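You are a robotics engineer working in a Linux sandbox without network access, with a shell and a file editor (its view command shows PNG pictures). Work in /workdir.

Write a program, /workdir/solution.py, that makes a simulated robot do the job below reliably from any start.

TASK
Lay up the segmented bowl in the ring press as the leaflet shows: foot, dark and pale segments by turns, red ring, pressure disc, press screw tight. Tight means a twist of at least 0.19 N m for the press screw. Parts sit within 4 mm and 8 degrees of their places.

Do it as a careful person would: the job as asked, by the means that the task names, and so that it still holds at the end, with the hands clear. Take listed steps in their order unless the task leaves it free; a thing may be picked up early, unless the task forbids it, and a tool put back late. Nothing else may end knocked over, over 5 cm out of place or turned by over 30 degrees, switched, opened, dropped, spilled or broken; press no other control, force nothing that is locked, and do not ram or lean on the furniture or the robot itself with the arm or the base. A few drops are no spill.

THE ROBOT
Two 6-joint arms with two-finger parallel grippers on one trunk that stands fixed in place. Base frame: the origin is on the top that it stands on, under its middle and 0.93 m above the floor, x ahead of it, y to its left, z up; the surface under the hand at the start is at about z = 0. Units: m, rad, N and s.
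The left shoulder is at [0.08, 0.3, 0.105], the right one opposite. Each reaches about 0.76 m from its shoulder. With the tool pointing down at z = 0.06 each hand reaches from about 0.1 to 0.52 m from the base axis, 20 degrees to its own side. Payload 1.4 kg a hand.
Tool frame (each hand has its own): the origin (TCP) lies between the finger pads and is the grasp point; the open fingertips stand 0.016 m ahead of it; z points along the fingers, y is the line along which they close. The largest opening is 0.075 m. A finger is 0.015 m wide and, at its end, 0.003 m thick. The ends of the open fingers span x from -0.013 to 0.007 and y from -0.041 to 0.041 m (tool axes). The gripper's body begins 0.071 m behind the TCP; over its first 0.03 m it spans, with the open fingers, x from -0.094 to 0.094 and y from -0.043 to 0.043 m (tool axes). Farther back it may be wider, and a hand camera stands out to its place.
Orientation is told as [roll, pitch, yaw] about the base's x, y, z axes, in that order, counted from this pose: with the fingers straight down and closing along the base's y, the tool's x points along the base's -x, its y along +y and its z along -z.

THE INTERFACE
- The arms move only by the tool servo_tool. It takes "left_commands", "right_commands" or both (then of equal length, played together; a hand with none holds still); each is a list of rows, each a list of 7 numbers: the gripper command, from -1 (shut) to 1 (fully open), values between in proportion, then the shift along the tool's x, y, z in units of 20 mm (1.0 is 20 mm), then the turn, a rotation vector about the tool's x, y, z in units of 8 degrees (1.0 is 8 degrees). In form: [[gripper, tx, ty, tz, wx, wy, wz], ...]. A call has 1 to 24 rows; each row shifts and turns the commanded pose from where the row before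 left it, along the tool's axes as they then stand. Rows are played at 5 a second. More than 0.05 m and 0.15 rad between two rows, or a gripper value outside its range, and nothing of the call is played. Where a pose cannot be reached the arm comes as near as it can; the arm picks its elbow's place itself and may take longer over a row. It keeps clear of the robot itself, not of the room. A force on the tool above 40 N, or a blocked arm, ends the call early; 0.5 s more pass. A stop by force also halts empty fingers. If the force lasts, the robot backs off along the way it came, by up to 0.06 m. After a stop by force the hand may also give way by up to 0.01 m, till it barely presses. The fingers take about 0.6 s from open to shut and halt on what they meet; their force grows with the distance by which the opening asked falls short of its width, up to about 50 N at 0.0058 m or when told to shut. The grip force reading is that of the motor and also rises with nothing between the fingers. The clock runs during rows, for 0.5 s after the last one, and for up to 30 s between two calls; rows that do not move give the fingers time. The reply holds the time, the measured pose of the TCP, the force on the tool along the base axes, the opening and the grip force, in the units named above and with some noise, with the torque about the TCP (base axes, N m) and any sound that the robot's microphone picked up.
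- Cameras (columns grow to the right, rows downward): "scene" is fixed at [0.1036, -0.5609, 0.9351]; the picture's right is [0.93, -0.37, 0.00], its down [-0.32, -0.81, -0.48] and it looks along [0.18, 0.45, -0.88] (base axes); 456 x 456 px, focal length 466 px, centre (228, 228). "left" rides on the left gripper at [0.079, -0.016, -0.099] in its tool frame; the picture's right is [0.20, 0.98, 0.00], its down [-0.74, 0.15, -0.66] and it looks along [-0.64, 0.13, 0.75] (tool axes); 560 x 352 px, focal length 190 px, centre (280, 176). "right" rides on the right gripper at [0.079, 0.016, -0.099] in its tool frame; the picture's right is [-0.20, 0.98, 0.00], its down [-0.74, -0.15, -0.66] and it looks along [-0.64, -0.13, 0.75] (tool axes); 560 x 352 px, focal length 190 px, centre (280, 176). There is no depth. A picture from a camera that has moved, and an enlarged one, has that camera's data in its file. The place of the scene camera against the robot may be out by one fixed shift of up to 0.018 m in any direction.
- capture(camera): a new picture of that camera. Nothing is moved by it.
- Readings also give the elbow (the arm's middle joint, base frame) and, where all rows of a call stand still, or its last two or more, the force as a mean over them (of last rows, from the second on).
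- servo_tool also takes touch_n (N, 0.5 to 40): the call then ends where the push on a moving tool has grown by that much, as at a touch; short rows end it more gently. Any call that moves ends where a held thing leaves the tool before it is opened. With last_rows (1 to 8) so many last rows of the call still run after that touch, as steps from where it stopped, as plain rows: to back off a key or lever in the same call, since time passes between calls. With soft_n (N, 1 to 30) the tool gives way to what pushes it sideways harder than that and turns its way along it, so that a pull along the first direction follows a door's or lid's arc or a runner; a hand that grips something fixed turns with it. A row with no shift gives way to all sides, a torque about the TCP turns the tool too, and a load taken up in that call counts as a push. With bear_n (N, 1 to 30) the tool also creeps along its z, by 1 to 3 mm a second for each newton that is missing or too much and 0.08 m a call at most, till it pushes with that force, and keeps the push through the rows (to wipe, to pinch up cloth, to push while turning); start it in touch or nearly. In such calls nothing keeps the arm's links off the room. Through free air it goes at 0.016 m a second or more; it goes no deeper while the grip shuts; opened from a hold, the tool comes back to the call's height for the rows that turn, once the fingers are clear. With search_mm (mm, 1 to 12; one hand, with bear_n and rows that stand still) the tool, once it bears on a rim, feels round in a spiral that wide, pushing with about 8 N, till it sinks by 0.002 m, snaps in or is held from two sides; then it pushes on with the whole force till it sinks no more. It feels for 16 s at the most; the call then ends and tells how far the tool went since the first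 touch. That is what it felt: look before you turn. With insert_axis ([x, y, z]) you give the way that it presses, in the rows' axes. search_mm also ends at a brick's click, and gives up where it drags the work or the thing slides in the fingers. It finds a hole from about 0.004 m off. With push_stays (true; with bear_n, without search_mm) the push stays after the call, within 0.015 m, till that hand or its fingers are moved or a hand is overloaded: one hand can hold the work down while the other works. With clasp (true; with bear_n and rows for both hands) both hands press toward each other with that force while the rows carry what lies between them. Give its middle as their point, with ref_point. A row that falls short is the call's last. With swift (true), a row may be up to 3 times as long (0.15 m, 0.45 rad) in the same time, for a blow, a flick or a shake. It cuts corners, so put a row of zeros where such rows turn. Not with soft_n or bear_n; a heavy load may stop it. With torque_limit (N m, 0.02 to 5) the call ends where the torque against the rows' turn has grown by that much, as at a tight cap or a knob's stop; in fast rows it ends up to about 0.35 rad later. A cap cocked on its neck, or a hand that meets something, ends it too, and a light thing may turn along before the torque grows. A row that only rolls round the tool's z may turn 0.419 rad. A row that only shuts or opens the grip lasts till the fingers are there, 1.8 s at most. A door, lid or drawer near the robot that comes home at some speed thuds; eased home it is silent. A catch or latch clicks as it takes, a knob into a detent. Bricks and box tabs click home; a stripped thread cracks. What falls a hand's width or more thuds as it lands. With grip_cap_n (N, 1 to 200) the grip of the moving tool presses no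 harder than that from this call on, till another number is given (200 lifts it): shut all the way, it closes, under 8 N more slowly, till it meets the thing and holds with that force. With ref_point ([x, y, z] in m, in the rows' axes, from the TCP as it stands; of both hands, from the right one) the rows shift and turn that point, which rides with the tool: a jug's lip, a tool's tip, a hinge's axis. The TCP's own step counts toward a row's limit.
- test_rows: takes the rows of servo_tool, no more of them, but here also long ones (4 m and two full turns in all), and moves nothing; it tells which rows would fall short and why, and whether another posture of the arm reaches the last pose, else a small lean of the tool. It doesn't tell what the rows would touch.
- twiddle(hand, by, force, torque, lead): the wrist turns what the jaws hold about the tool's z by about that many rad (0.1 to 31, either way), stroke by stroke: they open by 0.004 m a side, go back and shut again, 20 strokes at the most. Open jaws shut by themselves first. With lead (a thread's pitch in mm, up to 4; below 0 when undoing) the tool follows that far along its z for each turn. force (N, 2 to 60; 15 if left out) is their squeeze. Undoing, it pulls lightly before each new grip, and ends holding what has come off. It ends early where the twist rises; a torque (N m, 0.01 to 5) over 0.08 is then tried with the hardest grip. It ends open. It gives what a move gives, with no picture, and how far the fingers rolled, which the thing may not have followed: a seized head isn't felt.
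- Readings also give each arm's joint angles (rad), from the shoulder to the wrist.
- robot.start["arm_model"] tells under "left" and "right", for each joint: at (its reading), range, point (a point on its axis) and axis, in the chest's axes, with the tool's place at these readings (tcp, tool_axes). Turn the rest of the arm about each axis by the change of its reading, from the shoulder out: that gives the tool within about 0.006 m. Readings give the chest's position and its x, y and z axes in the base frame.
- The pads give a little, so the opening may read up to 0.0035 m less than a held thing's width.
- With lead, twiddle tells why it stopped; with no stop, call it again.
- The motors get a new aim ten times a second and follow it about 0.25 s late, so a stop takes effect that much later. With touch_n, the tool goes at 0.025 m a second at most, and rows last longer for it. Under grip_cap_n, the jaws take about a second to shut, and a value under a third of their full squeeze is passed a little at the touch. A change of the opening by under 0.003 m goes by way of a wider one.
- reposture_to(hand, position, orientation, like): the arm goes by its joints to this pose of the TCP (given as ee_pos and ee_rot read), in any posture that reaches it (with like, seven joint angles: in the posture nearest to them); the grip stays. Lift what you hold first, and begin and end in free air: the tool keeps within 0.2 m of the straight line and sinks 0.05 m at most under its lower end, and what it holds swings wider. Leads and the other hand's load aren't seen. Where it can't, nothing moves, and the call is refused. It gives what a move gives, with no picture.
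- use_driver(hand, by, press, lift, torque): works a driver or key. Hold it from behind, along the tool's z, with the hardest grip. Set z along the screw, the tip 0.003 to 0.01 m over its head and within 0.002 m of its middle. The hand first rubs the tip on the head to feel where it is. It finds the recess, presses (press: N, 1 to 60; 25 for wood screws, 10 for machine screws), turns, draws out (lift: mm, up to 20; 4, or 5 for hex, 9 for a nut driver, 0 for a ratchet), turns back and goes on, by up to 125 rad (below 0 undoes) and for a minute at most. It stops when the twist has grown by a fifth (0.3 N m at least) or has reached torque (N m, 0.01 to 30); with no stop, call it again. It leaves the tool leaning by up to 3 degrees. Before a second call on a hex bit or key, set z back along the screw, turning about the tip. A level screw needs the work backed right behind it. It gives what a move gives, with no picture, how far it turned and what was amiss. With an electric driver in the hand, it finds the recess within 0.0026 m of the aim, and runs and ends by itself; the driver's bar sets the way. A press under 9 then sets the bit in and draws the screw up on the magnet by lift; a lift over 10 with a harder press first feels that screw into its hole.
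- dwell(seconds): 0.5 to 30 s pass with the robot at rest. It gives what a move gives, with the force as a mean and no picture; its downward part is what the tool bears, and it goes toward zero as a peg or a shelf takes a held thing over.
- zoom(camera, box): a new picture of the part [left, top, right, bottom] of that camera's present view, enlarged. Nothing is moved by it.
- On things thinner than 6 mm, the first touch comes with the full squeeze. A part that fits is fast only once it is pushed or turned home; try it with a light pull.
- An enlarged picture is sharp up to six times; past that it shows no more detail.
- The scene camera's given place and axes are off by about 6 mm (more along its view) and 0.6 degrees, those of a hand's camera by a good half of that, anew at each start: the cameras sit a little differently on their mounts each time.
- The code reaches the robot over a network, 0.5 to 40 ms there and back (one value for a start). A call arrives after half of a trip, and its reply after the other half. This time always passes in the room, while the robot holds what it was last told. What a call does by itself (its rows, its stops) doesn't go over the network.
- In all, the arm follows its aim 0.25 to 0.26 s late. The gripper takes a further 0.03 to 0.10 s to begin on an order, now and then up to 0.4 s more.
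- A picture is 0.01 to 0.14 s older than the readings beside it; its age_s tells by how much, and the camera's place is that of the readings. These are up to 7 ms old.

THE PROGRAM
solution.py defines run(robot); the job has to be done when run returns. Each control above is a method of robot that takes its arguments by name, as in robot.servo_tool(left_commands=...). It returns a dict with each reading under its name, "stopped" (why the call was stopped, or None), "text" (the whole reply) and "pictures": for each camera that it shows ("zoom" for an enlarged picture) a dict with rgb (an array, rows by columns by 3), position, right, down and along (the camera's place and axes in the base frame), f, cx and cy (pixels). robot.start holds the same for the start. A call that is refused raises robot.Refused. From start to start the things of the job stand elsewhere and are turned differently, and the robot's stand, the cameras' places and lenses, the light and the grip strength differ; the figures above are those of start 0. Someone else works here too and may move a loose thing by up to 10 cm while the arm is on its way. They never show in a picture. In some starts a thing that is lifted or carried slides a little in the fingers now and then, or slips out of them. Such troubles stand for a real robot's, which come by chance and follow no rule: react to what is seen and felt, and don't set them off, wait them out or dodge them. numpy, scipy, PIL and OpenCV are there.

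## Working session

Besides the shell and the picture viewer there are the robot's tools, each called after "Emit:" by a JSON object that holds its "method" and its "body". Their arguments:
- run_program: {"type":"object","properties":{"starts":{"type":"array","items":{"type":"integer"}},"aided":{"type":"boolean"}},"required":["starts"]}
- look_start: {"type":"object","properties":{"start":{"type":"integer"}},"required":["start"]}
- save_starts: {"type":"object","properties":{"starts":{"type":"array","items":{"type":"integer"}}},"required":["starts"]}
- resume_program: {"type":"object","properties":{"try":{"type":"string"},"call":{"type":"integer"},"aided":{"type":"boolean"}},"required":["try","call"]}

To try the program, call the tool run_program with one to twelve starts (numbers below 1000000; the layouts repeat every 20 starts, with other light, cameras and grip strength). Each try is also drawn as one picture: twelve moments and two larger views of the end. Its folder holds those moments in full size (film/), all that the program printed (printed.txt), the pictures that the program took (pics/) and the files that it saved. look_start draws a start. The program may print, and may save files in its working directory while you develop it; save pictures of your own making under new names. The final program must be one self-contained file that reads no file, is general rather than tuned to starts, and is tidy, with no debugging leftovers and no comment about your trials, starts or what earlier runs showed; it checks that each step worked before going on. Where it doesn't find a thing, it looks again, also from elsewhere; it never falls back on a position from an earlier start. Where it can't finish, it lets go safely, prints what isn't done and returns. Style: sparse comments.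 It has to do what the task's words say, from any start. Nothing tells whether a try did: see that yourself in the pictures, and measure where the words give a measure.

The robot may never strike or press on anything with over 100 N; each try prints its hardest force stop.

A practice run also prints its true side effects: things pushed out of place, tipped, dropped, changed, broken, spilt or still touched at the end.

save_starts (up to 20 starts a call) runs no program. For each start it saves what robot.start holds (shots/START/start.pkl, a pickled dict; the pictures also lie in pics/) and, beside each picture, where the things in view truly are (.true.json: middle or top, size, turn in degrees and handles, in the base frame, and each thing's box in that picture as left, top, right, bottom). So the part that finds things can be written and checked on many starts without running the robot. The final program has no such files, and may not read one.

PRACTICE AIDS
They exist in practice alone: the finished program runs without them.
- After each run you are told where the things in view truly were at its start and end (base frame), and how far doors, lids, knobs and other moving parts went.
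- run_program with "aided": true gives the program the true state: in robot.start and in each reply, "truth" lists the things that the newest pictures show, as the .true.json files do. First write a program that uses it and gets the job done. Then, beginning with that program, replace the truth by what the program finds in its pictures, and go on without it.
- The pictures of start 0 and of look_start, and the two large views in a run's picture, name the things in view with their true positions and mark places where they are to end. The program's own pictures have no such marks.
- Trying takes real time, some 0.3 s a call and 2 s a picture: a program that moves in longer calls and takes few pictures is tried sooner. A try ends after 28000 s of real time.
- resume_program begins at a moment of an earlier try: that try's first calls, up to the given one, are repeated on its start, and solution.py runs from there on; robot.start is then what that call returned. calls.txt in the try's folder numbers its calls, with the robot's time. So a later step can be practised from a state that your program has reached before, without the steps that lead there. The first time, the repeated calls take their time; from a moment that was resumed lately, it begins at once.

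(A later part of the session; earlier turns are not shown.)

View /workdir/v/a.png

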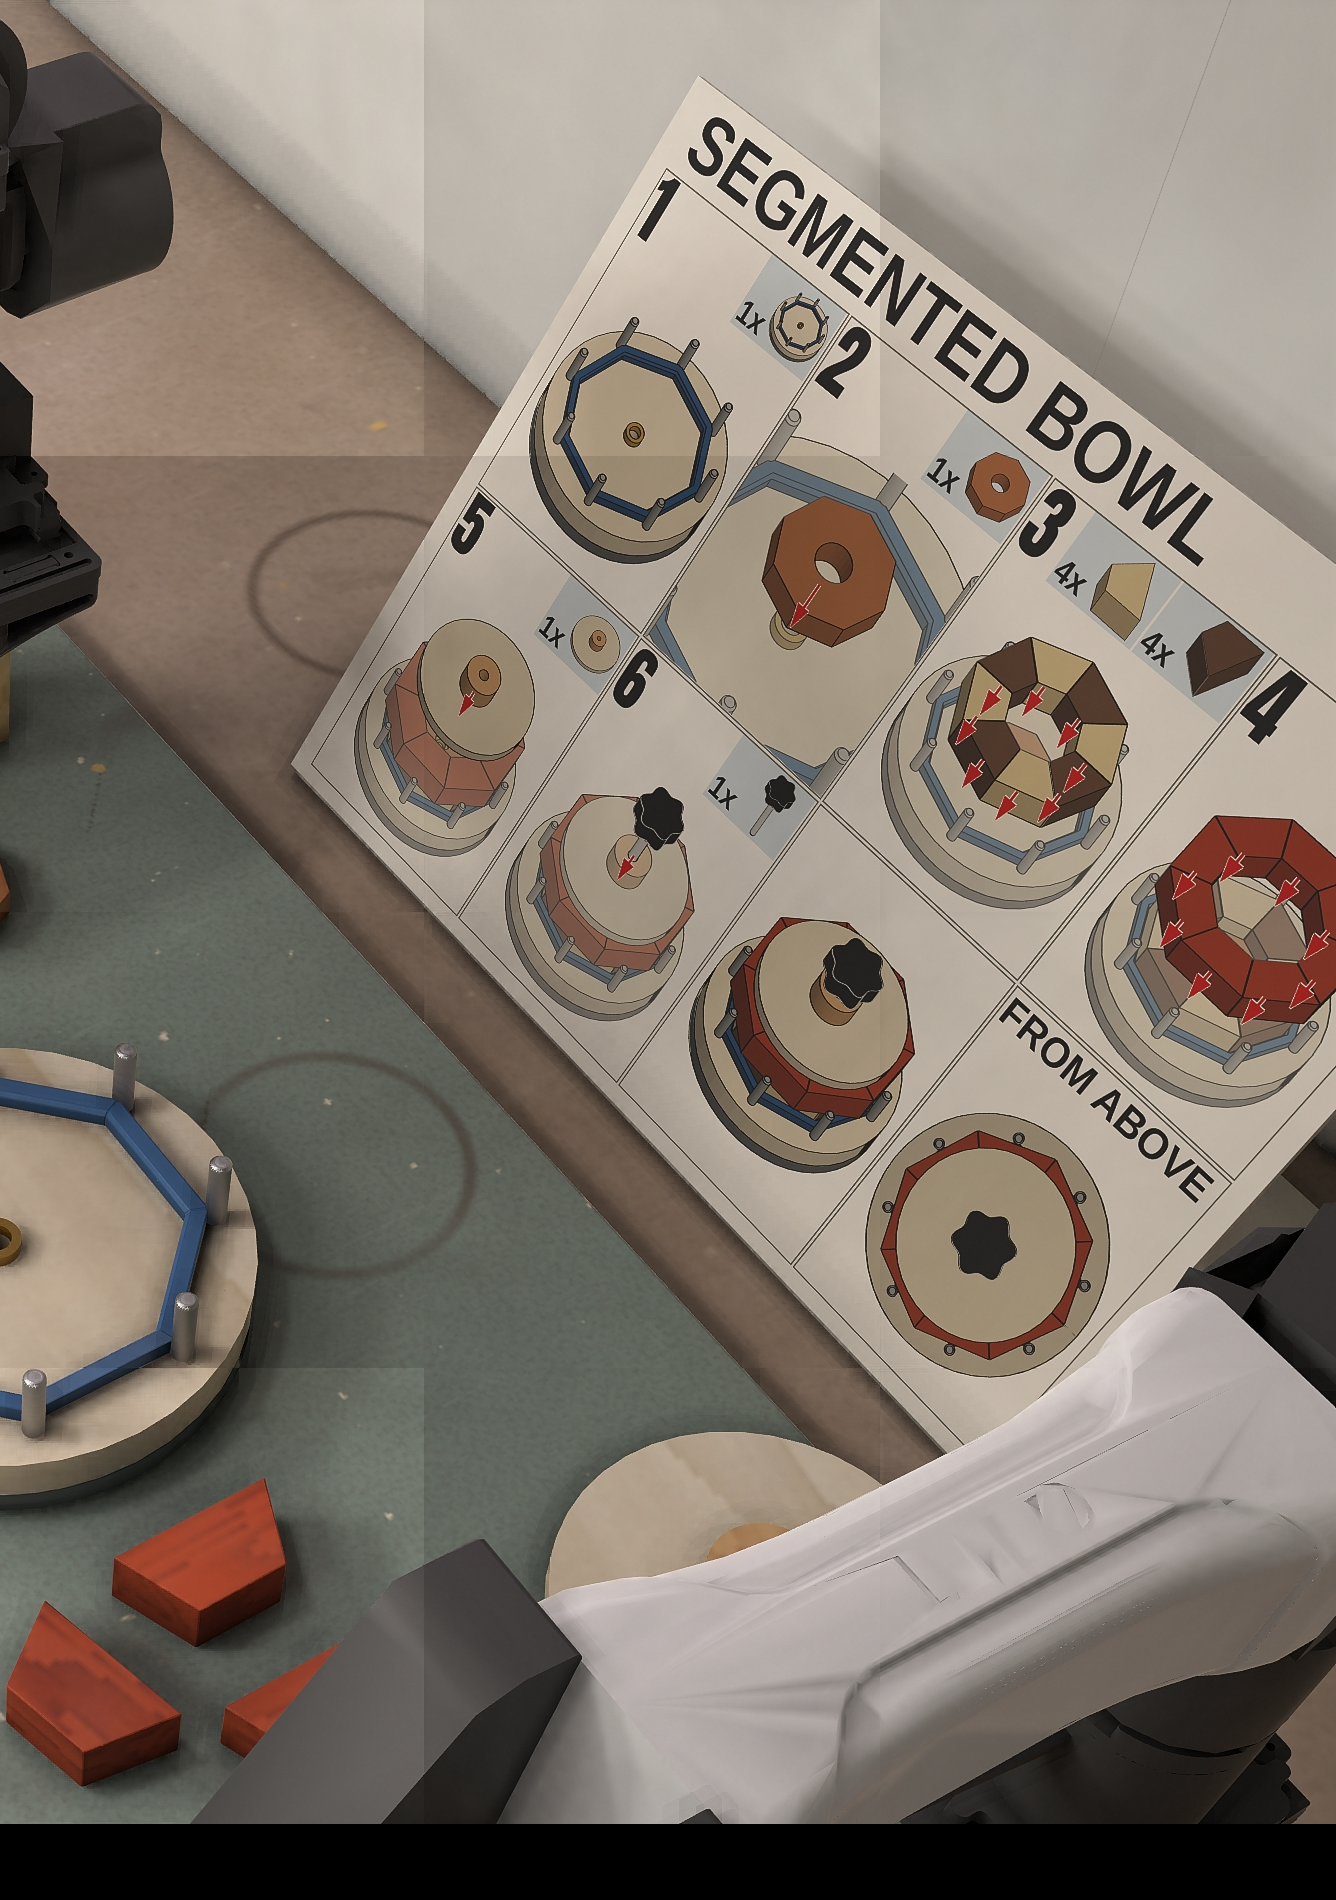

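View /workdir/v/b.png

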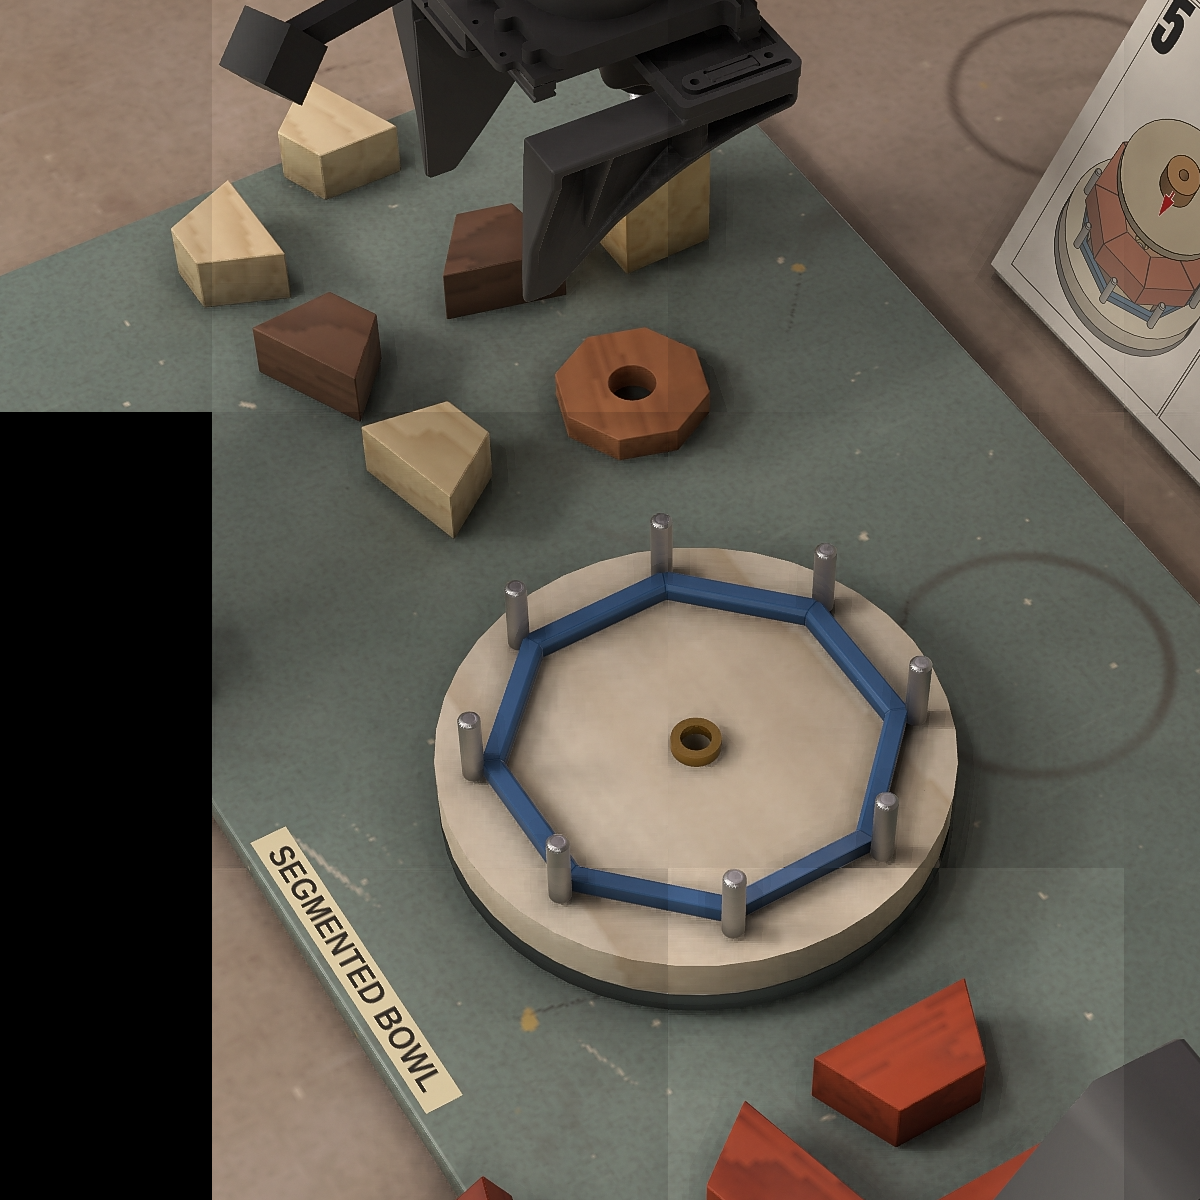

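```bash
cd /workdir; cat > solution.py <<'E'
import numpy as np, time, pickle, os
def run(robot):
    log=[]
    def sv(rows,**k):
        t=time.time()
        r=robot.servo_tool(left_commands=rows,**k)
        print(len(rows),np.sum(rows,0)[1:].round(3),'real %.2f'%(time.time()-t),r['t'],r['left_ee_pos'],r['left_ee_rot'],r['left_joint angles'],r['left_ft_force'],r['stopped'],list(r['pictures']))
        return r
    print(os.getcwd(), os.cpu_count())
    r=sv([[1,0,0,0,0,0,0]])
    print(r['text']); print(r.keys())
    for i in range(3): sv([[1,0,0,0,0,0,0]])
    sv([[1,0,0,-1,0,0,0]]*3)
    for i in range(2): sv([[1,0,0,0,0,0,0]])
    for i in range(10): sv([[1,0,-0.05,0,0,0,0]])
    for i in range(12): sv([[1,0,0.05,0,0,0,0]])
    for i in range(12): sv([[1,0,0,0.05,0,0,0]])
    for i in range(12): sv([[1,0.05,0,0,0,0,0]])
    sv([[1,0,0,0,0,0,0]]*24)
    t=time.time(); r=robot.capture(camera='left'); print('cap',time.time()-t, r.keys())
    t=time.time(); r=robot.zoom(camera='left',box=[140,50,420,226]); print('zoom',time.time()-t)
    t=time.time(); r=robot.dwell(seconds=5); print('dwell',time.time()-t, r['text'])
    t=time.time(); r=robot.test_rows(left_commands=[[1,0,-10,0,0,0,0],[1,0,-10,0,0,0,0],[1,0,-10,0,0,0,0]]); print('test',time.time()-t, r)
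    t=time.time(); r=robot.test_rows(left_commands=[[1,0,-1,0,0,0,0]]); print('test',time.time()-t, r)
    t=time.time(); a=np.random.rand(500,500); [a@a for i in range(20)]; print('cpu',time.time()-t)
E
```

```text
(no output)
```

Emit:
{"method": "run_program", "body": {"starts": [0]}}

```text
start 0: the program ran to its end; ended at 50 s after 59 calls; force stops 0; side effects: none; picture: runs/005_start0/film.png
truly, at the start (base frame, m): eight-sided bowl foot middle [0.443, 0.14, 0.018], turned 93.0 degrees; walnut bowl segment middle [0.188, 0.055, 0.013], turned 101.0 degrees; maple bowl segment middle [0.265, 0.23, 0.025], turned -90.0 degrees; walnut bowl segment middle [0.227, 0.344, 0.025], turned -139.0 degrees; maple bowl segment middle [0.29, 0.141, 0.025], turned -2.0 degrees; walnut bowl segment middle [0.335, 0.23, 0.025], turned -90.0 degrees; maple bowl segment middle [0.335, 0.315, 0.025], turned -90.0 degrees; walnut bowl segment middle [0.405, 0.236, 0.025], turned -90.0 degrees; maple bowl segment middle [0.43, 0.311, 0.025], turned 93.0 degrees; red bowl segment middle [0.178, -0.149, 0.013], turned 22.0 degrees; red bowl segment middle [0.269, -0.239, 0.025], turned 123.0 degrees; red bowl segment middle [0.182, -0.294, 0.013], turned 44.0 degrees; red bowl segment middle [0.241, -0.431, 0.013], turned 62.0 degrees; red bowl segment middle [0.358, -0.152, 0.025], turned 0.0 degrees; red bowl segment middle [0.358, -0.217, 0.025], turned 0.0 degrees; red bowl segment middle [0.358, -0.282, 0.025], turned 0.0 degrees
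truly, at the end (base frame, m): eight-sided bowl foot middle [0.443, 0.14, 0.018], turned 93.0 degrees; walnut bowl segment middle [0.188, 0.055, 0.013], turned 101.0 degrees; maple bowl segment middle [0.265, 0.23, 0.025], turned -90.0 degrees; walnut bowl segment middle [0.227, 0.344, 0.025], turned -139.0 degrees; maple bowl segment middle [0.29, 0.141, 0.025], turned -2.0 degrees; walnut bowl segment middle [0.335, 0.23, 0.025], turned -90.0 degrees; maple bowl segment middle [0.335, 0.315, 0.025], turned -90.0 degrees; walnut bowl segment middle [0.405, 0.236, 0.025], turned -90.0 degrees; maple bowl segment middle [0.43, 0.311, 0.025], turned 93.0 degrees; red bowl segment middle [0.178, -0.149, 0.013], turned 22.0 degrees; red bowl segment middle [0.269, -0.239, 0.025], turned 123.0 degrees; red bowl segment middle [0.182, -0.294, 0.013], turned 44.0 degrees; red bowl segment middle [0.241, -0.431, 0.013], turned 62.0 degrees; red bowl segment middle [0.358, -0.152, 0.025], turned 0.0 degrees; red bowl segment middle [0.358, -0.217, 0.025], turned 0.0 degrees; red bowl segment middle [0.358, -0.282, 0.025], turned 0.0 degrees
422, 0.0, 1.269, 1.468, 1.567, 0.005] [-0.9, 0.1, 0.2] None []
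1 [0.05 0.   0.   0.   0.   0.  ] real 0.63 36.0 [0.3902, 0.2973, 0.1373] [-0.003, 0.014, 0.0] [0.005, 0.419, 0.0, 1.271, 1.468, 1.567, 0.005] [1.3, 0.5, 0.2] None []
1 [0.05 0.   0.   0.   0.   0.  ] real 1.29 36.8 [0.3884, 0.2974, 0.1371] [-0.003, 0.017, 0.0] [0.005, 0.412, 0.0, 1.279, 1.466, 1.567, 0.005] [1.1, -0.2, 1.3] None []
1 [0.05 0.   0.   0.   0.   0.  ] real 0.75 37.5 [0.3882, 0.2974, 0.1368] [-0.003, 0.017, 0.0] [0.005, 0.412, 0.0, 1.281, 1.466, 1.567, 0.005] [1.5, -0.2, 0.4] None []
1 [0.05 0.   0.   0.   0.   0.  ] real 0.74 38.2 [0.387, 0.2975, 0.1369] [-0.003, 0.017, 0.0] [0.005, 0.407, 0.0, 1.29, 1.463, 1.567, 0.005] [0.5, 0.0, -0.6] None []
1 [0.05 0.   0.   0.   0.   0.  ] real 0.52 39.0 [0.3857, 0.2974, 0.1369] [-0.003, 0.017, 0.0] [0.005, 0.401, 0.0, 1.297, 1.461, 1.567, 0.005] [1.0, 0.1, 0.1] None []
24 [0 0 0 0 0 0] real 3.38 44.3 [0.3855, 0.2974, 0.1369] [-0.003, 0.017, 0.0] [0.005, 0.401, 0.0, 1.297, 1.461, 1.567, 0.005] [0.6, -0.1, 0.7] None []
cap 1.163773536682129 dict_keys(['stopped', 'text', 'taken', 'pictures'])
zoom 0.5379083156585693
dwell 3.0236661434173584 t: 49.9
left_ee_pos: [0.3855, 0.2974, 0.1369]
left_ee_rot: [-0.003, 0.017, 0.0]
left_ft_force: [0.9, -1.0, 0.7]
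left_mean force: [0.77, -0.01, 0.31]
left_torque: [0.0, -0.01, 0.0]
left_finger_gap: 0.075
left_grasp_force: 0.0
left_joint angles: [0.005, 0.401, 0.0, 1.297, 1.459, 1.567, 0.005]
left_elbow: [0.1843, 0.3, 0.3464]
right_ee_pos: [0.3976, -0.2967, 0.1221]
right_ee_rot: [0.004, 0.023, -0.002]
right_ft_force: [0.0, -0.2, 0.8]
right_mean force: [0.0, -0.02, 0.02]
right_torque: [0.0, -0.03, -0.01]
right_finger_gap: 0.075
right_grasp_force: 0.0
right_joint angles: [0.007, 0.452, 0.0, 1.285, 1.428, 1.567, 0.009]
right_elbow: [0.1958, -0.2989, 0.3432]
chest position: [-0.0001, -0.0002, 0.1051]
chest axes: [[1.0, 0.0, 0.0], [0.0, 1.0, 0.0], [0.0, 0.0, 1.0]]
test 0.7771909236907959 {'stopped': None, 'text': 'left hand would fall short: row 1, 2, 3 (row 1: joint 4 at its end (1 is at the shoulder); short by 0.02 m and 0.0 rad; no clear posture reaches the last pose from here)', 'left hand would fall short': 'row 1, 2, 3 (row 1: joint 4 at its end (1 is at the shoulder); short by 0.02 m and 0.0 rad; no clear posture reaches the last pose from here)', 'pictures': {}}
test 0.12865686416625977 {'stopped': None, 'text': 'every row is in reach', 'every row is in reach': '', 'pictures': {}}
cpu 0.10710430145263672
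```

```bash
cd /workdir; cat $(ls -d runs/* | tail -1)/printed.txt
```

```text
/workdir/runs/005_start0 2
1 [0 0 0 0 0 0] real 0.64 0.8 [0.3977, 0.2962, 0.117] [-0.003, 0.009, 0.0] [0.009, 0.438, 0.0, 1.321, 1.391, 1.567, 0.009] [0.5, 0.7, -0.4] None []
t: 0.8
left_ee_pos: [0.3977, 0.2962, 0.117]
left_ee_rot: [-0.003, 0.009, 0.0]
left_ft_force: [0.5, 0.7, -0.4]
left_mean force: [0.19, 0.23, -0.09]
left_torque: [-0.02, 0.0, 0.02]
left_finger_gap: 0.075
left_grasp_force: 0.0
left_joint angles: [0.009, 0.438, 0.0, 1.321, 1.391, 1.567, 0.009]
left_elbow: [0.1923, 0.2998, 0.3419]
right_ee_pos: [0.3976, -0.2966, 0.1221]
right_ee_rot: [0.004, 0.023, -0.002]
right_ft_force: [-0.2, -0.7, 0.5]
right_mean force: [-0.15, -0.14, 0.12]
right_torque: [0.01, -0.02, -0.02]
right_finger_gap: 0.075
right_grasp_force: 0.0
right_joint angles: [0.007, 0.452, 0.0, 1.285, 1.428, 1.567, 0.009]
right_elbow: [0.1958, -0.2989, 0.3432]
left joints allow a turn about the tool's z of: [2.094, -2.094]
chest position: [-0.0001, -0.0002, 0.1051]
chest axes: [[1.0, 0.0, 0.0], [0.0, 1.0, 0.0], [0.0, 0.0, 1.0]]
dict_keys(['stopped', 'text', 't', 'left_ee_pos', 'left_ee_rot', 'left_ft_force', 'left_mean force', 'left_torque', 'left_finger_gap', 'left_grasp_force', 'left_joint angles', 'left_elbow', 'right_ee_pos', 'right_ee_rot', 'right_ft_force', 'right_mean force', 'right_torque', 'right_finger_gap', 'right_grasp_force', 'right_joint angles', 'right_elbow', "left joints allow a turn about the tool's z of", 'chest position', 'chest axes', 'pictures'])
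1 [0 0 0 0 0 0] real 0.62 1.5 [0.3977, 0.2962, 0.117] [-0.003, 0.009, 0.0] [0.009, 0.438, 0.0, 1.321, 1.391, 1.567, 0.009] [-0.2, 0.2, 0.7] None []
1 [0 0 0 0 0 0] real 0.61 2.2 [0.3977, 0.2962, 0.117] [-0.003, 0.009, 0.0] [0.009, 0.438, 0.0, 1.321, 1.391, 1.567, 0.009] [0.0, 0.1, -0.1] None []
1 [0 0 0 0 0 0] real 0.62 2.9 [0.3977, 0.2962, 0.117] [-0.003, 0.009, 0.0] [0.009, 0.438, 0.0, 1.321, 1.391, 1.567, 0.009] [-0.4, -0.6, 0.1] None []
3 [ 0  0 -3  0  0  0] real 0.70 3.9 [0.3982, 0.2961, 0.1516] [-0.004, 0.005, 0.0] [0.009, 0.456, 0.0, 1.157, 1.534, 1.567, 0.009] [-3.2, -0.3, -1.0] None []
1 [0 0 0 0 0 0] real 0.47 4.6 [0.3985, 0.2961, 0.1517] [-0.004, 0.003, 0.0] [0.009, 0.456, 0.0, 1.157, 1.532, 1.567, 0.009] [-0.5, -0.1, -0.2] None []
1 [0 0 0 0 0 0] real 0.47 5.3 [0.3985, 0.2961, 0.1517] [-0.004, 0.003, 0.0] [0.009, 0.456, 0.0, 1.157, 1.532, 1.567, 0.009] [-0.8, 0.0, -0.8] None []
1 [ 0.   -0.05  0.    0.    0.    0.  ] real 1.18 6.1 [0.3986, 0.296, 0.1517] [-0.004, 0.003, 0.0] [0.009, 0.456, 0.0, 1.157, 1.532, 1.567, 0.009] [-0.9, 0.2, -0.3] None []
1 [ 0.   -0.05  0.    0.    0.    0.  ] real 0.63 6.8 [0.3985, 0.2953, 0.1514] [-0.004, 0.003, 0.0] [0.01, 0.456, 0.0, 1.157, 1.532, 1.566, 0.009] [0.1, -0.2, -0.2] None []
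1 [ 0.   -0.05  0.    0.    0.    0.  ] real 0.63 7.5 [0.3969, 0.2943, 0.1494] [-0.003, 0.012, 0.0] [0.012, 0.456, 0.0, 1.168, 1.531, 1.566, 0.012] [-2.9, -0.4, -1.0] None []
1 [ 0.   -0.05  0.    0.    0.    0.  ] real 0.63 8.3 [0.3972, 0.2936, 0.1493] [-0.003, 0.012, 0.0] [0.016, 0.456, 0.0, 1.168, 1.529, 1.566, 0.014] [0.0, 0.4, -0.2] None []
1 [ 0.   -0.05  0.    0.    0.    0.  ] real 0.69 9.0 [0.3971, 0.2925, 0.1494] [-0.003, 0.012, 0.0] [0.017, 0.456, 0.0, 1.168, 1.531, 1.566, 0.017] [0.6, -0.4, -0.3] None []
1 [ 0.   -0.05  0.    0.    0.    0.  ] real 0.72 9.7 [0.3969, 0.2923, 0.1494] [-0.003, 0.014, 0.002] [0.017, 0.456, 0.0, 1.168, 1.531, 1.566, 0.019] [-0.5, 0.0, -0.2] None []
1 [ 0.   -0.05  0.    0.    0.    0.  ] real 0.69 10.4 [0.3971, 0.2914, 0.1495] [-0.005, 0.012, 0.0] [0.021, 0.456, 0.0, 1.168, 1.531, 1.566, 0.019] [-0.4, 0.2, 0.4] None []
1 [ 0.   -0.05  0.    0.    0.    0.  ] real 1.28 11.2 [0.3968, 0.29, 0.1494] [-0.005, 0.014, 0.0] [0.024, 0.456, 0.0, 1.168, 1.531, 1.566, 0.023] [-2.3, -0.1, -0.6] None []
1 [ 0.   -0.05  0.    0.    0.    0.  ] real 0.70 11.9 [0.3971, 0.288, 0.1495] [-0.006, 0.012, 0.0] [0.03, 0.456, 0.0, 1.168, 1.529, 1.566, 0.028] [0.2, 0.0, 0.0] None []
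1 [ 0.   -0.05  0.    0.    0.    0.  ] real 0.68 12.6 [0.397, 0.2881, 0.1495] [-0.006, 0.012, 0.0] [0.028, 0.456, 0.0, 1.168, 1.531, 1.566, 0.028] [-0.8, 0.7, -0.8] None []
1 [0.   0.05 0.   0.   0.   0.  ] real 0.68 13.4 [0.397, 0.2884, 0.1495] [-0.006, 0.012, 0.0] [0.028, 0.456, 0.0, 1.168, 1.531, 1.566, 0.028] [-0.8, 0.1, -0.2] None []
1 [0.   0.05 0.   0.   0.   0.  ] real 0.67 14.1 [0.3971, 0.2901, 0.1494] [-0.003, 0.012, 0.003] [0.024, 0.456, 0.0, 1.168, 1.531, 1.566, 0.026] [0.3, 0.1, 0.2] None []
1 [0.   0.05 0.   0.   0.   0.  ] real 0.50 14.8 [0.3971, 0.2893, 0.1494] [-0.003, 0.012, 0.002] [0.026, 0.456, 0.0, 1.168, 1.531, 1.566, 0.028] [-1.0, -0.2, 0.1] None []
1 [0.   0.05 0.   0.   0.   0.  ] real 0.60 15.6 [0.3978, 0.2896, 0.1506] [-0.006, 0.007, 0.002] [0.024, 0.456, 0.0, 1.162, 1.532, 1.566, 0.028] [0.2, -1.0, -0.4] None []
1 [0.   0.05 0.   0.   0.   0.  ] real 1.15 16.3 [0.3976, 0.2905, 0.1508] [-0.006, 0.007, 0.002] [0.023, 0.456, 0.0, 1.162, 1.531, 1.566, 0.024] [0.1, 0.2, 0.2] None []
1 [0.   0.05 0.   0.   0.   0.  ] real 0.73 17.0 [0.3979, 0.2914, 0.1506] [-0.004, 0.007, 0.002] [0.021, 0.456, 0.0, 1.162, 1.532, 1.566, 0.023] [-0.1, 0.6, -0.8] None []
1 [0.   0.05 0.   0.   0.   0.  ] real 0.54 17.8 [0.3978, 0.2923, 0.15] [-0.004, 0.009, 0.002] [0.017, 0.456, 0.0, 1.164, 1.529, 1.566, 0.019] [2.1, -0.3, 1.3] None []
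1 [0.   0.05 0.   0.   0.   0.  ] real 0.49 18.5 [0.3976, 0.2938, 0.1501] [-0.004, 0.011, 0.002] [0.014, 0.456, 0.0, 1.164, 1.531, 1.566, 0.016] [0.3, -0.7, -0.1] None []
1 [0.   0.05 0.   0.   0.   0.  ] real 0.50 19.2 [0.3976, 0.2937, 0.1501] [-0.004, 0.011, 0.002] [0.014, 0.456, 0.0, 1.164, 1.531, 1.566, 0.016] [0.5, -0.2, -0.3] None []
1 [0.   0.05 0.   0.   0.   0.  ] real 0.62 19.9 [0.3976, 0.2949, 0.1499] [-0.004, 0.011, 0.002] [0.01, 0.456, 0.0, 1.164, 1.531, 1.567, 0.014] [-0.1, -1.0, 0.2] None []
1 [0.   0.05 0.   0.   0.   0.  ] real 0.58 20.7 [0.3975, 0.2964, 0.15] [-0.004, 0.011, 0.002] [0.007, 0.456, 0.0, 1.164, 1.531, 1.567, 0.009] [0.6, -1.7, 0.3] None []
1 [0.   0.05 0.   0.   0.   0.  ] real 1.06 21.4 [0.3975, 0.2975, 0.1498] [-0.004, 0.011, 0.002] [0.005, 0.456, 0.0, 1.164, 1.531, 1.567, 0.007] [0.9, 0.3, 0.4] None []
1 [0.   0.   0.05 0.   0.   0.  ] real 0.51 22.1 [0.3972, 0.2975, 0.1487] [-0.004, 0.012, 0.002] [0.005, 0.456, 0.0, 1.171, 1.527, 1.567, 0.007] [1.5, 0.0, 0.8] None []
1 [0.   0.   0.05 0.   0.   0.  ] real 0.49 22.9 [0.3973, 0.2974, 0.1479] [-0.004, 0.012, 0.002] [0.005, 0.456, 0.0, 1.173, 1.525, 1.567, 0.007] [1.3, -0.8, -0.5] None []
1 [0.   0.   0.05 0.   0.   0.  ] real 0.55 23.6 [0.3973, 0.2973, 0.1472] [-0.004, 0.012, 0.002] [0.005, 0.456, 0.0, 1.176, 1.522, 1.567, 0.007] [0.6, 0.1, 0.5] None []
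1 [0.   0.   0.05 0.   0.   0.  ] real 0.53 24.3 [0.3977, 0.2971, 0.1463] [-0.004, 0.012, 0.002] [0.005, 0.456, 0.0, 1.18, 1.518, 1.567, 0.007] [0.8, 0.0, 0.9] None []
1 [0.   0.   0.05 0.   0.   0.  ] real 0.67 25.1 [0.3976, 0.2973, 0.1456] [-0.004, 0.012, 0.002] [0.005, 0.456, 0.0, 1.183, 1.515, 1.567, 0.007] [0.1, 0.6, 1.7] None []
1 [0.   0.   0.05 0.   0.   0.  ] real 0.69 25.8 [0.3967, 0.2972, 0.1428] [-0.003, 0.017, 0.002] [0.005, 0.454, 0.0, 1.197, 1.506, 1.567, 0.007] [1.8, 0.1, 0.0] None []
1 [0.   0.   0.05 0.   0.   0.  ] real 1.31 26.5 [0.3973, 0.2976, 0.1421] [-0.003, 0.016, 0.002] [0.003, 0.454, 0.0, 1.201, 1.503, 1.567, 0.007] [2.2, -0.2, 1.5] None []
1 [0.   0.   0.05 0.   0.   0.  ] real 0.61 27.3 [0.3966, 0.2976, 0.1415] [-0.003, 0.017, 0.002] [0.003, 0.452, 0.0, 1.206, 1.501, 1.567, 0.007] [0.1, -0.5, -0.1] None []
1 [0.   0.   0.05 0.   0.   0.  ] real 0.62 28.0 [0.3968, 0.2973, 0.1403] [-0.003, 0.016, 0.002] [0.005, 0.452, 0.0, 1.211, 1.496, 1.567, 0.007] [1.3, 0.4, -0.1] None []
1 [0.   0.   0.05 0.   0.   0.  ] real 0.58 28.7 [0.3965, 0.297, 0.1392] [-0.003, 0.017, 0.002] [0.005, 0.45, 0.0, 1.216, 1.491, 1.567, 0.007] [0.7, 0.1, 0.2] None []
1 [0.   0.   0.05 0.   0.   0.  ] real 0.66 29.4 [0.3964, 0.2971, 0.137] [-0.003, 0.017, 0.002] [0.005, 0.45, 0.0, 1.227, 1.484, 1.567, 0.007] [1.1, 0.7, 1.4] None []
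1 [0.   0.   0.05 0.   0.   0.  ] real 0.60 30.2 [0.3972, 0.2972, 0.1364] [-0.003, 0.016, 0.002] [0.005, 0.45, 0.0, 1.227, 1.478, 1.567, 0.007] [0.8, -0.2, 1.1] None []
1 [0.05 0.   0.   0.   0.   0.  ] real 0.74 30.9 [0.3963, 0.2969, 0.1363] [-0.003, 0.016, 0.002] [0.005, 0.447, 0.0, 1.234, 1.477, 1.567, 0.007] [3.3, -0.2, 0.2] None []
1 [0.05 0.   0.   0.   0.   0.  ] real 1.19 31.6 [0.3955, 0.2977, 0.1359] [-0.003, 0.016, 0.002] [0.003, 0.443, 0.0, 1.241, 1.475, 1.567, 0.005] [0.3, -0.4, 0.1] None []
1 [0.05 0.   0.   0.   0.   0.  ] real 0.63 32.4 [0.3949, 0.2973, 0.1367] [-0.003, 0.016, 0.002] [0.005, 0.44, 0.0, 1.243, 1.475, 1.567, 0.007] [0.6, 0.2, -0.2] None []
1 [0.05 0.   0.   0.   0.   0.  ] real 0.62 33.1 [0.3937, 0.2975, 0.1367] [-0.003, 0.016, 0.002] [0.005, 0.435, 0.0, 1.25, 1.473, 1.567, 0.005] [0.4, 0.3, 0.9] None []
1 [0.05 0.   0.   0.   0.   0.  ] real 0.63 33.8 [0.3913, 0.2979, 0.1366] [-0.003, 0.017, 0.002] [0.003, 0.428, 0.0, 1.262, 1.47, 1.567, 0.005] [-1.5, 0.5, -0.8] None []
1 [0.05 0.   0.   0.   0.   0.  ] real 0.63 34.6 [0.3907, 0.2979, 0.1366] [-0.003, 0.016, 0.002] [0.003, 0.422, 0.0, 1.269, 1.466, 1.567, 0.005] [-1.3, -1.1, 0.0] None []
1 [0.05 0.   0.   0.   0.   0.  ] real 0.63 35.3 [0.3905, 0.2974, 0.1368] [-0.003, 0.016, 0.0] [0.005, 0.422, 0.0, 1.269, 1.468, 1.567, 0.005] [-0.9, 0.1, 0.2] None []
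1 [0.05 0.   0.   0.   0.   0.  ] real 0.63 36.0 [0.3902, 0.2973, 0.1373] [-0.003, 0.014, 0.0] [0.005, 0.419, 0.0, 1.271, 1.468, 1.567, 0.005] [1.3, 0.5, 0.2] None []
1 [0.05 0.   0.   0.   0.   0.  ] real 1.29 36.8 [0.3884, 0.2974, 0.1371] [-0.003, 0.017, 0.0] [0.005, 0.412, 0.0, 1.279, 1.466, 1.567, 0.005] [1.1, -0.2, 1.3] None []
1 [0.05 0.   0.   0.   0.   0.  ] real 0.75 37.5 [0.3882, 0.2974, 0.1368] [-0.003, 0.017, 0.0] [0.005, 0.412, 0.0, 1.281, 1.466, 1.567, 0.005] [1.5, -0.2, 0.4] None []
1 [0.05 0.   0.   0.   0.   0.  ] real 0.74 38.2 [0.387, 0.2975, 0.1369] [-0.003, 0.017, 0.0] [0.005, 0.407, 0.0, 1.29, 1.463, 1.567, 0.005] [0.5, 0.0, -0.6] None []
1 [0.05 0.   0.   0.   0.   0.  ] real 0.52 39.0 [0.3857, 0.2974, 0.1369] [-0.003, 0.017, 0.0] [0.005, 0.401, 0.0, 1.297, 1.461, 1.567, 0.005] [1.0, 0.1, 0.1] None []
24 [0 0 0 0 0 0] real 3.38 44.3 [0.3855, 0.2974, 0.1369] [-0.003, 0.017, 0.0] [0.005, 0.401, 0.0, 1.297, 1.461, 1.567, 0.005] [0.6, -0.1, 0.7] None []
cap 1.163773536682129 dict_keys(['stopped', 'text', 'taken', 'pictures'])
zoom 0.5379083156585693
dwell 3.0236661434173584 t: 49.9
left_ee_pos: [0.3855, 0.2974, 0.1369]
left_ee_rot: [-0.003, 0.017, 0.0]
left_ft_force: [0.9, -1.0, 0.7]
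left_mean force: [0.77, -0.01, 0.31]
left_torque: [0.0, -0.01, 0.0]
left_finger_gap: 0.075
left_grasp_force: 0.0
left_joint angles: [0.005, 0.401, 0.0, 1.297, 1.459, 1.567, 0.005]
left_elbow: [0.1843, 0.3, 0.3464]
right_ee_pos: [0.3976, -0.2967, 0.1221]
right_ee_rot: [0.004, 0.023, -0.002]
right_ft_force: [0.0, -0.2, 0.8]
right_mean force: [0.0, -0.02, 0.02]
right_torque: [0.0, -0.03, -0.01]
right_finger_gap: 0.075
right_grasp_force: 0.0
right_joint angles: [0.007, 0.452, 0.0, 1.285, 1.428, 1.567, 0.009]
right_elbow: [0.1958, -0.2989, 0.3432]
chest position: [-0.0001, -0.0002, 0.1051]
chest axes: [[1.0, 0.0, 0.0], [0.0, 1.0, 0.0], [0.0, 0.0, 1.0]]
test 0.7771909236907959 {'stopped': None, 'text': 'left hand would fall short: row 1, 2, 3 (row 1: joint 4 at its end (1 is at the shoulder); short by 0.02 m and 0.0 rad; no clear posture reaches the last pose from here)', 'left hand would fall short': 'row 1, 2, 3 (row 1: joint 4 at its end (1 is at the shoulder); short by 0.02 m and 0.0 rad; no clear posture reaches the last pose from here)', 'pictures': {}}
test 0.12865686416625977 {'stopped': None, 'text': 'every row is in reach', 'every row is in reach': '', 'pictures': {}}
cpu 0.10710430145263672
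```

```bash
mkdir -p /workdir/src; cd /workdir; cat > src/a_geom.py <<'E'
"""Lays up a segmented bowl in the ring press, guided by the hand cameras."""
import itertools
import math

import cv2
import numpy as np
from scipy.spatial.transform import Rotation

DEG = math.pi / 180
UP = np.array([0.0, 0.0, 1.0])
TOOL_DOWN = np.diag([-1.0, 1.0, -1.0])


# ---------------------------------------------------------------- poses

def rot(vec):
    return cv2.Rodrigues(np.asarray(vec, float))[0]


def rotvec(R):
    return Rotation.from_matrix(R[:3, :3]).as_rotvec()


def pose(pos=(0, 0, 0), R=None):
    T = np.eye(4)
    T[:3, 3] = pos
    if R is not None:
        T[:3, :3] = R
    return T


def turn(x=0.0, y=0.0, z=0.0):
    return pose(R=rot((x, y, z)))


def shift(x=0.0, y=0.0, z=0.0):
    return pose((x, y, z))


def inv(T):
    return pose(-T[:3, :3].T @ T[:3, 3], T[:3, :3].T)


def apply(T, points):
    return np.asarray(points, float) @ T[:3, :3].T + T[:3, 3]


def unit(v):
    v = np.asarray(v, float)
    return v / (np.linalg.norm(v, axis=-1, keepdims=True) + 1e-12)


def norm(v):
    return float(np.linalg.norm(v))


def wrap(angle, period=2 * math.pi):
    return (angle + period / 2) % period - period / 2


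def yaw_of(T):
    return math.atan2(T[1, 0] - T[0, 1], T[0, 0] + T[1, 1])


def tilt_of(T):
    return math.acos(min(1.0, abs(T[2, 2])))


def blend(A, B, s):
    return pose(A[:3, 3] + s * (B[:3, 3] - A[:3, 3]), A[:3, :3] @ rot(s * rotvec(inv(A) @ B)))


# ---------------------------------------------------------------- kinematics

class Chain:
    """Closed-form kinematics of one arm, measured from the robot's arm model.

    Joints: swing, shoulder, elbow, wrist pitch, wrist lean, roll.
    """

    def __init__(self, model, chest):
        keep = [0, 1, 3, 4, 5, 6]
        at = np.array(model["at"])[keep]
        point = np.array(model["point"])[keep] + chest
        axis = np.array(model["axis"])[keep]
        self.low, self.high = np.array(model["range"])[keep].T
        self.side = -np.sign(axis[0, 2])
        self.base = np.array([point[0, 0], point[0, 1], point[1, 2]])
        self.offset = norm(point[1, :2] - point[0, :2])
        self.upper, self.fore = norm(point[2] - point[1]), norm(point[3] - point[2])
        self.bend = math.asin((point[3, 2] - point[2, 2]) / self.fore) + at[1] + at[2]
        wrist = point[5] + axis[5] * ((point[4] - point[5]) @ axis[5])
        self.neck = norm(wrist - point[3])
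        self.tool = np.array(model["tool_axes"]) @ (np.array(model["tcp"]) + chest - wrist)

    def frames(self, q):
        """Tool pose, with a point on and the direction of each joint's axis."""
        Z = rot((0, 0, -self.side * q[0]))
        out, across = Z[:, 0], Z[:, 1]
        shoulder = self.base + self.offset * out
        elbow = shoulder + self.upper * (math.sin(q[1]) * out + math.cos(q[1]) * UP)
        rise = self.bend - q[1] - q[2]
        knuckle = elbow + self.fore * (math.cos(rise) * out + math.sin(rise) * UP)
        P = Z @ rot((0, q[1] + q[2] + q[3] - math.pi, 0))
        wrist = knuckle - self.neck * P[:, 2]
        L = P @ rot((self.side * (q[4] - math.pi / 2), 0, 0))
        R = L @ rot((0, 0, self.side * q[5])) @ TOOL_DOWN
        points = np.array([self.base, shoulder, elbow, knuckle, wrist, wrist])
        axes = np.array([-self.side * UP, across, across, across, self.side * P[:, 0], self.side * L[:, 2]])
        return pose(wrist + R @ self.tool, R), points, axes

    def forward(self, q):
        return self.frames(q)[0]

    def inverse(self, T):
        """Joint angles for a tool pose (joint limits not applied), or None."""
        wrist = T[:3, 3] - T[:3, :3] @ self.tool - self.base
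        swing = math.atan2(wrist[1], wrist[0])
        M = rot((0, 0, -swing)) @ T[:3, :3] @ TOOL_DOWN
        pitch = math.atan2(M[0, 2], M[2, 2])
        lean = -math.asin(max(-1.0, min(1.0, M[1, 2])))
        roll = math.atan2(M[1, 0], M[1, 1])
        r = math.hypot(wrist[0], wrist[1]) - self.offset + self.neck * math.sin(pitch)
        h = wrist[2] + self.neck * math.cos(pitch)
        span = math.hypot(r, h)
        c = (self.upper ** 2 + span ** 2 - self.fore ** 2) / (2 * self.upper * span)
        if abs(c) > 0.995:
            return None
        a = math.atan2(h, r) + math.acos(c)
        rise = math.atan2(h - self.upper * math.sin(a), r - self.upper * math.cos(a))
        shoulder = math.pi / 2 - a
        elbow = self.bend - shoulder - rise
        return np.array([-self.side * swing, shoulder, elbow, pitch + math.pi - shoulder - elbow,
                         math.pi / 2 + self.side * lean, self.side * roll])

    def margin(self, q):
        """Distance in rad to the nearest joint limit."""
        return -1.0 if q is None else float(min((q - self.low).min(), (self.high - q).min()))
E
cat > t1.py <<'E'
import sys,pickle; sys.path.insert(0,'src')
from a_geom import *
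np.set_printoptions(precision=4,suppress=True,linewidth=150)
for s in (0,6):
  d=pickle.load(open(f'shots/{s}/start.pkl','rb'))
  for h in ('left','right'):
    c=Chain(d['arm_model'][h],np.array(d['chest position']))
    q=np.array(d[h+'_joint angles'])[[0,1,3,4,5,6]]
    T=c.forward(q)
    Tm=pose(d[h+'_ee_pos'],Rotation.from_euler('xyz',d[h+'_ee_rot']).as_matrix()@TOOL_DOWN)
    print(c.base,c.offset,c.upper,c.fore,c.bend,c.neck,c.tool)
    print(T[:3,3]-Tm[:3,3],rotvec(inv(T)@Tm),c.inverse(Tm)-q)
    p=d['pictures'][h]; C=pose(p['position'],np.array([p['right'],p['down'],p['along']]).T)
    print((inv(Tm)@C)[:3].ravel())
d=pickle.load(open(f'shots/0/start.pkl','rb'))
c=Chain(d['arm_model']['left'],np.array(d['chest position']))
q=np.random.rand(6)*.5+[0,0,1,0,1.3,0]; print(c.inverse(c.forward(q))-q)
print('max z by radius; rows = outward lean')
for lean in (0,10,20,30,45,60,90):
  for yaw in (0,90):
    out=[]
    for r in np.arange(0.1,0.62,0.04):
        zs=[z for z in np.arange(0.0,0.5,0.005) if c.margin(c.inverse(pose([0.06+r,0.3,z],rot([0,-lean*DEG,0])@rot([0,0,yaw*DEG])@TOOL_DOWN)))>0.02]
        out.append('%3d-%3d'%(min(zs)*1000,max(zs)*1000) if zs else '   -   ')
    print('%2d %2d'%(lean,yaw),' '.join(out))
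print('     ',' '.join('%7.2f'%r for r in np.arange(0.1,0.62,0.04)))
E
python3 t1.py
```

```text
[0.0599 0.2998 0.1051] 0.020000999975001255 0.2640754816335663 0.2522329280645174 1.8105885507322765 0.07392833193745439 [0.0439 0.0001 0.1663]
[ 0.0001 -0.      0.0004] [-0.0007  0.0016  0.002 ] [ 0.0005  0.001   0.0005  0.0001  0.0007 -0.0015]
[ 0.2037 -0.7383 -0.6431  0.0795  0.979   0.1548  0.1324 -0.0166  0.0019 -0.6566  0.7543 -0.0998]
[ 0.0599 -0.3002  0.1051] 0.020000999975001255 0.26405283562196413 0.25221423433264034 1.8110766052382004 0.0740136248978961 [0.044  0.0001 0.1664]
[-0.0005 -0.     -0.0001] [-0.0004 -0.0004 -0.    ] [-0.0001  0.0016 -0.0027  0.0007 -0.0004 -0.0001]
[-0.2027 -0.7387 -0.6429  0.0803  0.9792 -0.1519 -0.1342  0.0165  0.0015 -0.6567  0.7542 -0.1001]
[0.0601 0.3001 0.1051] 0.020000999975001255 0.2640699339190283 0.2522065423417878 1.810878905210929 0.07400303786389227 [0.044  0.     0.1663]
[-0.0004  0.0001 -0.0003] [-0.0017 -0.0004  0.    ] [ 0.0009  0.0011 -0.0028  0.0012  0.0017  0.0009]
[ 0.2026 -0.7378 -0.644   0.08    0.9793  0.1536  0.132  -0.0164  0.0015 -0.6575  0.7535 -0.0992]
[ 0.0601 -0.2999  0.1051] 0.020041207548448767 0.2639921589744665 0.25215784738928904 1.8113187975319542 0.07400856083680808 [0.0441 0.     0.1664]
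[ 0.0001 -0.      0.0002] [-0.0011 -0.0008 -0.0001] [-0.0008  0.0001  0.0007 -0.0002 -0.0012 -0.0009]
[-0.2033 -0.7387 -0.6427  0.0798  0.9791 -0.1529 -0.1341  0.0166  0.0008 -0.6565  0.7543 -0.0998]
[-0. -0.  0. -0.  0. -0.]
max z by radius; rows = outward lean
 0  0   0-140   0-160   0-170   0-175   0-170   0-160   0-145   0-120   0- 85   0- 25    -       -       -   
 0 90   0-120   0-145   0-160   0-170   0-175   0-170   0-160   0-145   0-125   0- 90   0- 30    -       -   
10  0   0-160   0-185   0-200   0-210   0-210   0-205   0-195   0-180   0-155   0-115   0- 35    -       -   
10 90   0-135   0-170   0-190   0-210   0-215   0-220   0-215   0-205   0-185   0-160   0-120   0- 50    -   
20  0   0-185   0-215   0-235   0-250   0-255   0-255   0-245   0-235   0-215   0-180   0-130   0- 45    -   
20 90   0-145   0-200   0-230   0-250   0-260   0-270   0-265   0-260   0-250   0-225   0-195   0-140   0- 60
30  0   0-215   0-250   0-275   0-290   0-300   0-300   0-295   0-285   0-270   0-240   0-195   0-140   0- 60
30 90   0-125   0-225   0-270   0-295   0-310   0-320   0-320   0-315   0-305   0-285   0-260   0-215   0-155
45  0  70-280   0-320   0-345   0-360   0-370   0-375   0-370   0-360   0-345   0-320   0-285   0-245   0-195
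45 90   0- 50  15-225  20-335  15-375   0-390   0-400   0-405   0-400   0-390   0-365   0-340   0-305   0-265
60  0    -    120-400  50-425  40-435  20-445   0-445   0-440   0-430   0-410   0-390   0-365   0-335   0-295
60 90   0- 55  35-105  65-400  75-460  65-475  30-480   0-480   0-470   0-455   0-440   0-415   0-390   0-355
90  0    -       -    250-495 195-495 155-495 145-495 105-495  80-495  70-495  55-495  25-495   0-490   0-460
90 90   0-105   0-110 250-495 200-495 195-495 185-495 135-495 125-495 115-495  95-495  70-495  25-495   0-495
         0.10    0.14    0.18    0.22    0.26    0.30    0.34    0.38    0.42    0.46    0.50    0.54    0.58
```

```bash
cd /workdir; cat > devarm.py <<'E'
import sys,pickle,time; sys.path.insert(0,'/workdir/src')
from a_geom import *
class DArm:
    def __init__(s,robot,h,log):
        s.r=robot; s.h=h; s.c=Chain(robot.start['arm_model'][h],np.array(robot.start['chest position'])); s.grip=1.0; s.log=log; s.read(robot.start); s.cmd=s.T.copy()
    def read(s,r):
        h=s.h; s.last=r
        s.T=pose(r[h+'_ee_pos'],Rotation.from_euler('xyz',r[h+'_ee_rot']).as_matrix()@TOOL_DOWN)
        s.q=np.array(r[h+'_joint angles'])[[0,1,3,4,5,6]]; s.gap=r[h+'_finger_gap']
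    def rows(s,Ts):
        out=[]
        for A,B in zip(Ts,Ts[1:]):
            D=inv(A)@B; out.append([s.grip,*(D[:3,3]/0.02),*(rotvec(D)/(8*DEG))])
        return out
    def play(s,rows,**k):
        for i in range(0,len(rows),24):
            r=s.r.servo_tool(**{s.h+'_commands':[[float(x) for x in w] for w in rows[i:i+24]]},**k); s.read(r)
            if r['stopped']: print('stopped',r['stopped'])
        return r
    def go(s,T,step=0.08,ang=0.3,joint=True,**k):
        q0=s.c.inverse(s.T); q1=s.c.inverse(T)
        if s.c.margin(q1)<0: print('unreachable',T[:3,3],q1); return None
        for n in range(1,60):
            Ts=[s.c.forward(q0+(q1-q0)*i/n) if joint else blend(s.T,T,i/n) for i in range(n+1)]
            R=np.array(s.rows(Ts))
            if np.linalg.norm(R[:,1:4],axis=1).max()*0.02<=step and np.linalg.norm(R[:,4:],axis=1).max()*8*DEG<=ang: break
        if step>0.05 or ang>0.15: k['swift']=True
        return s.play(R.tolist(),**k)
    def setgrip(s,gap,**k):
        s.grip=gap/0.0375-1; return s.play([[s.grip,0,0,0,0,0,0]],**k)
    def snap(s,tag,box=None):
        r=s.r.zoom(camera=s.h,box=box) if box else s.r.capture(camera=s.h)
        p=list(r['pictures'].values())[0]
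        s.log.append(dict(tag=tag,hand=s.h,pic=p,T=s.T.copy(),q=s.q.copy(),gap=s.gap)); return p
def down(x,y,z,yaw=0,lean=0,leandir=0):
    return pose([x,y,z],rot(np.array([math.sin(leandir),-math.cos(leandir),0])*lean*DEG)@rot([0,0,yaw*DEG])@TOOL_DOWN)
E
cat > solution.py <<'E'
import sys; sys.path.insert(0,'/workdir')
from devarm import *
import os
def run(robot):
    st=int(os.getcwd().split('start')[-1])
    py={0:0,1:0,2:0.1,3:-0.1,5:-0.2,6:-0.2}[st]
    log=[]; t0=time.time()
    A={h:DArm(robot,h,log) for h in ('left','right')}
    park={'left':down(0.25,0.42,0.2,45,15,0.6),'right':down(0.25,-0.42,0.2,-45,15,-0.6)}
    for h,a in A.items():
        sg=1 if h=='left' else -1
        a.go(down(0.38,0.3*sg,0.17,0,12),0.04,0.14,joint=False)
        a.snap('f75',[140,60,420,236])
        a.setgrip(0.04); a.snap('f40',[140,60,420,236])
        a.setgrip(0.01); a.snap('f10',[140,60,420,236])
        a.setgrip(0.075)
        a.go(park[h])
    log.append(dict(tag='scene',pic=robot.capture(camera='scene')['pictures']['scene']))
    p=log[-1]['pic']
    for P,w in (([0.35,py,0.04],0.12),([0.45,py+0.23,0.04],0.09),([0.45,py-0.22,0.04],0.09)):
        d=np.array(P)-p['position']; z=d@p['along']; u,v=p['cx']+p['f']*(d@p['right'])/z, p['cy']+p['f']*(d@p['down'])/z; k=w*p['f']/z
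        log.append(dict(tag='scenez',pic=robot.zoom(camera='scene',box=[int(u-k),int(v-k),int(u+k),int(v+k)])['pictures']['zoom']))
    for h,a in A.items():
        sg=1 if h=='left' else -1
        base=np.array([0.06,0.3*sg]); d=np.array([0.35,py])-base; az=math.atan2(d[1],d[0]); R=norm(d)
        if R<0.5:
          for yaw,z,dr,lean in [(0,0.14,0,8),(50,0.13,0,5),(100,0.13,0,0),(100,0.10,0,0),(45,0.1,-0.04,0),(0,0.1,-0.05,0),(-50,0.1,-0.04,0),(-100,0.1,0,0),(-90,0.15,0,15),(0,0.16,-0.08,5)]:
            T=down(0.35+dr*math.cos(az),py+dr*math.sin(az),z,yaw+az/DEG,lean,az)
            if a.go(T) is None: continue
            a.snap('press')
            a.snap('pressz',[140,20,420,196])
        for x,y,yaw in [(0.3,py+0.08*sg,90*sg),(0.3,py+0.22*sg,90*sg),(0.3,py+0.38*sg,90*sg)]:
            az=math.atan2(y-base[1],x-base[0])
            yw=np.clip(yaw-az/DEG,-105,105)+az/DEG
            if a.go(down(x,y,0.19,yw,12,az)) is None: continue
            a.snap('survey')
        a.go(park[h])
    pickle.dump(dict(log=log,start=robot.start),open('log.pkl','wb'))
    print('real',time.time()-t0,'from',t0%10000,'sim',A['right'].last['t'])
E
```

```text
(no output)
```

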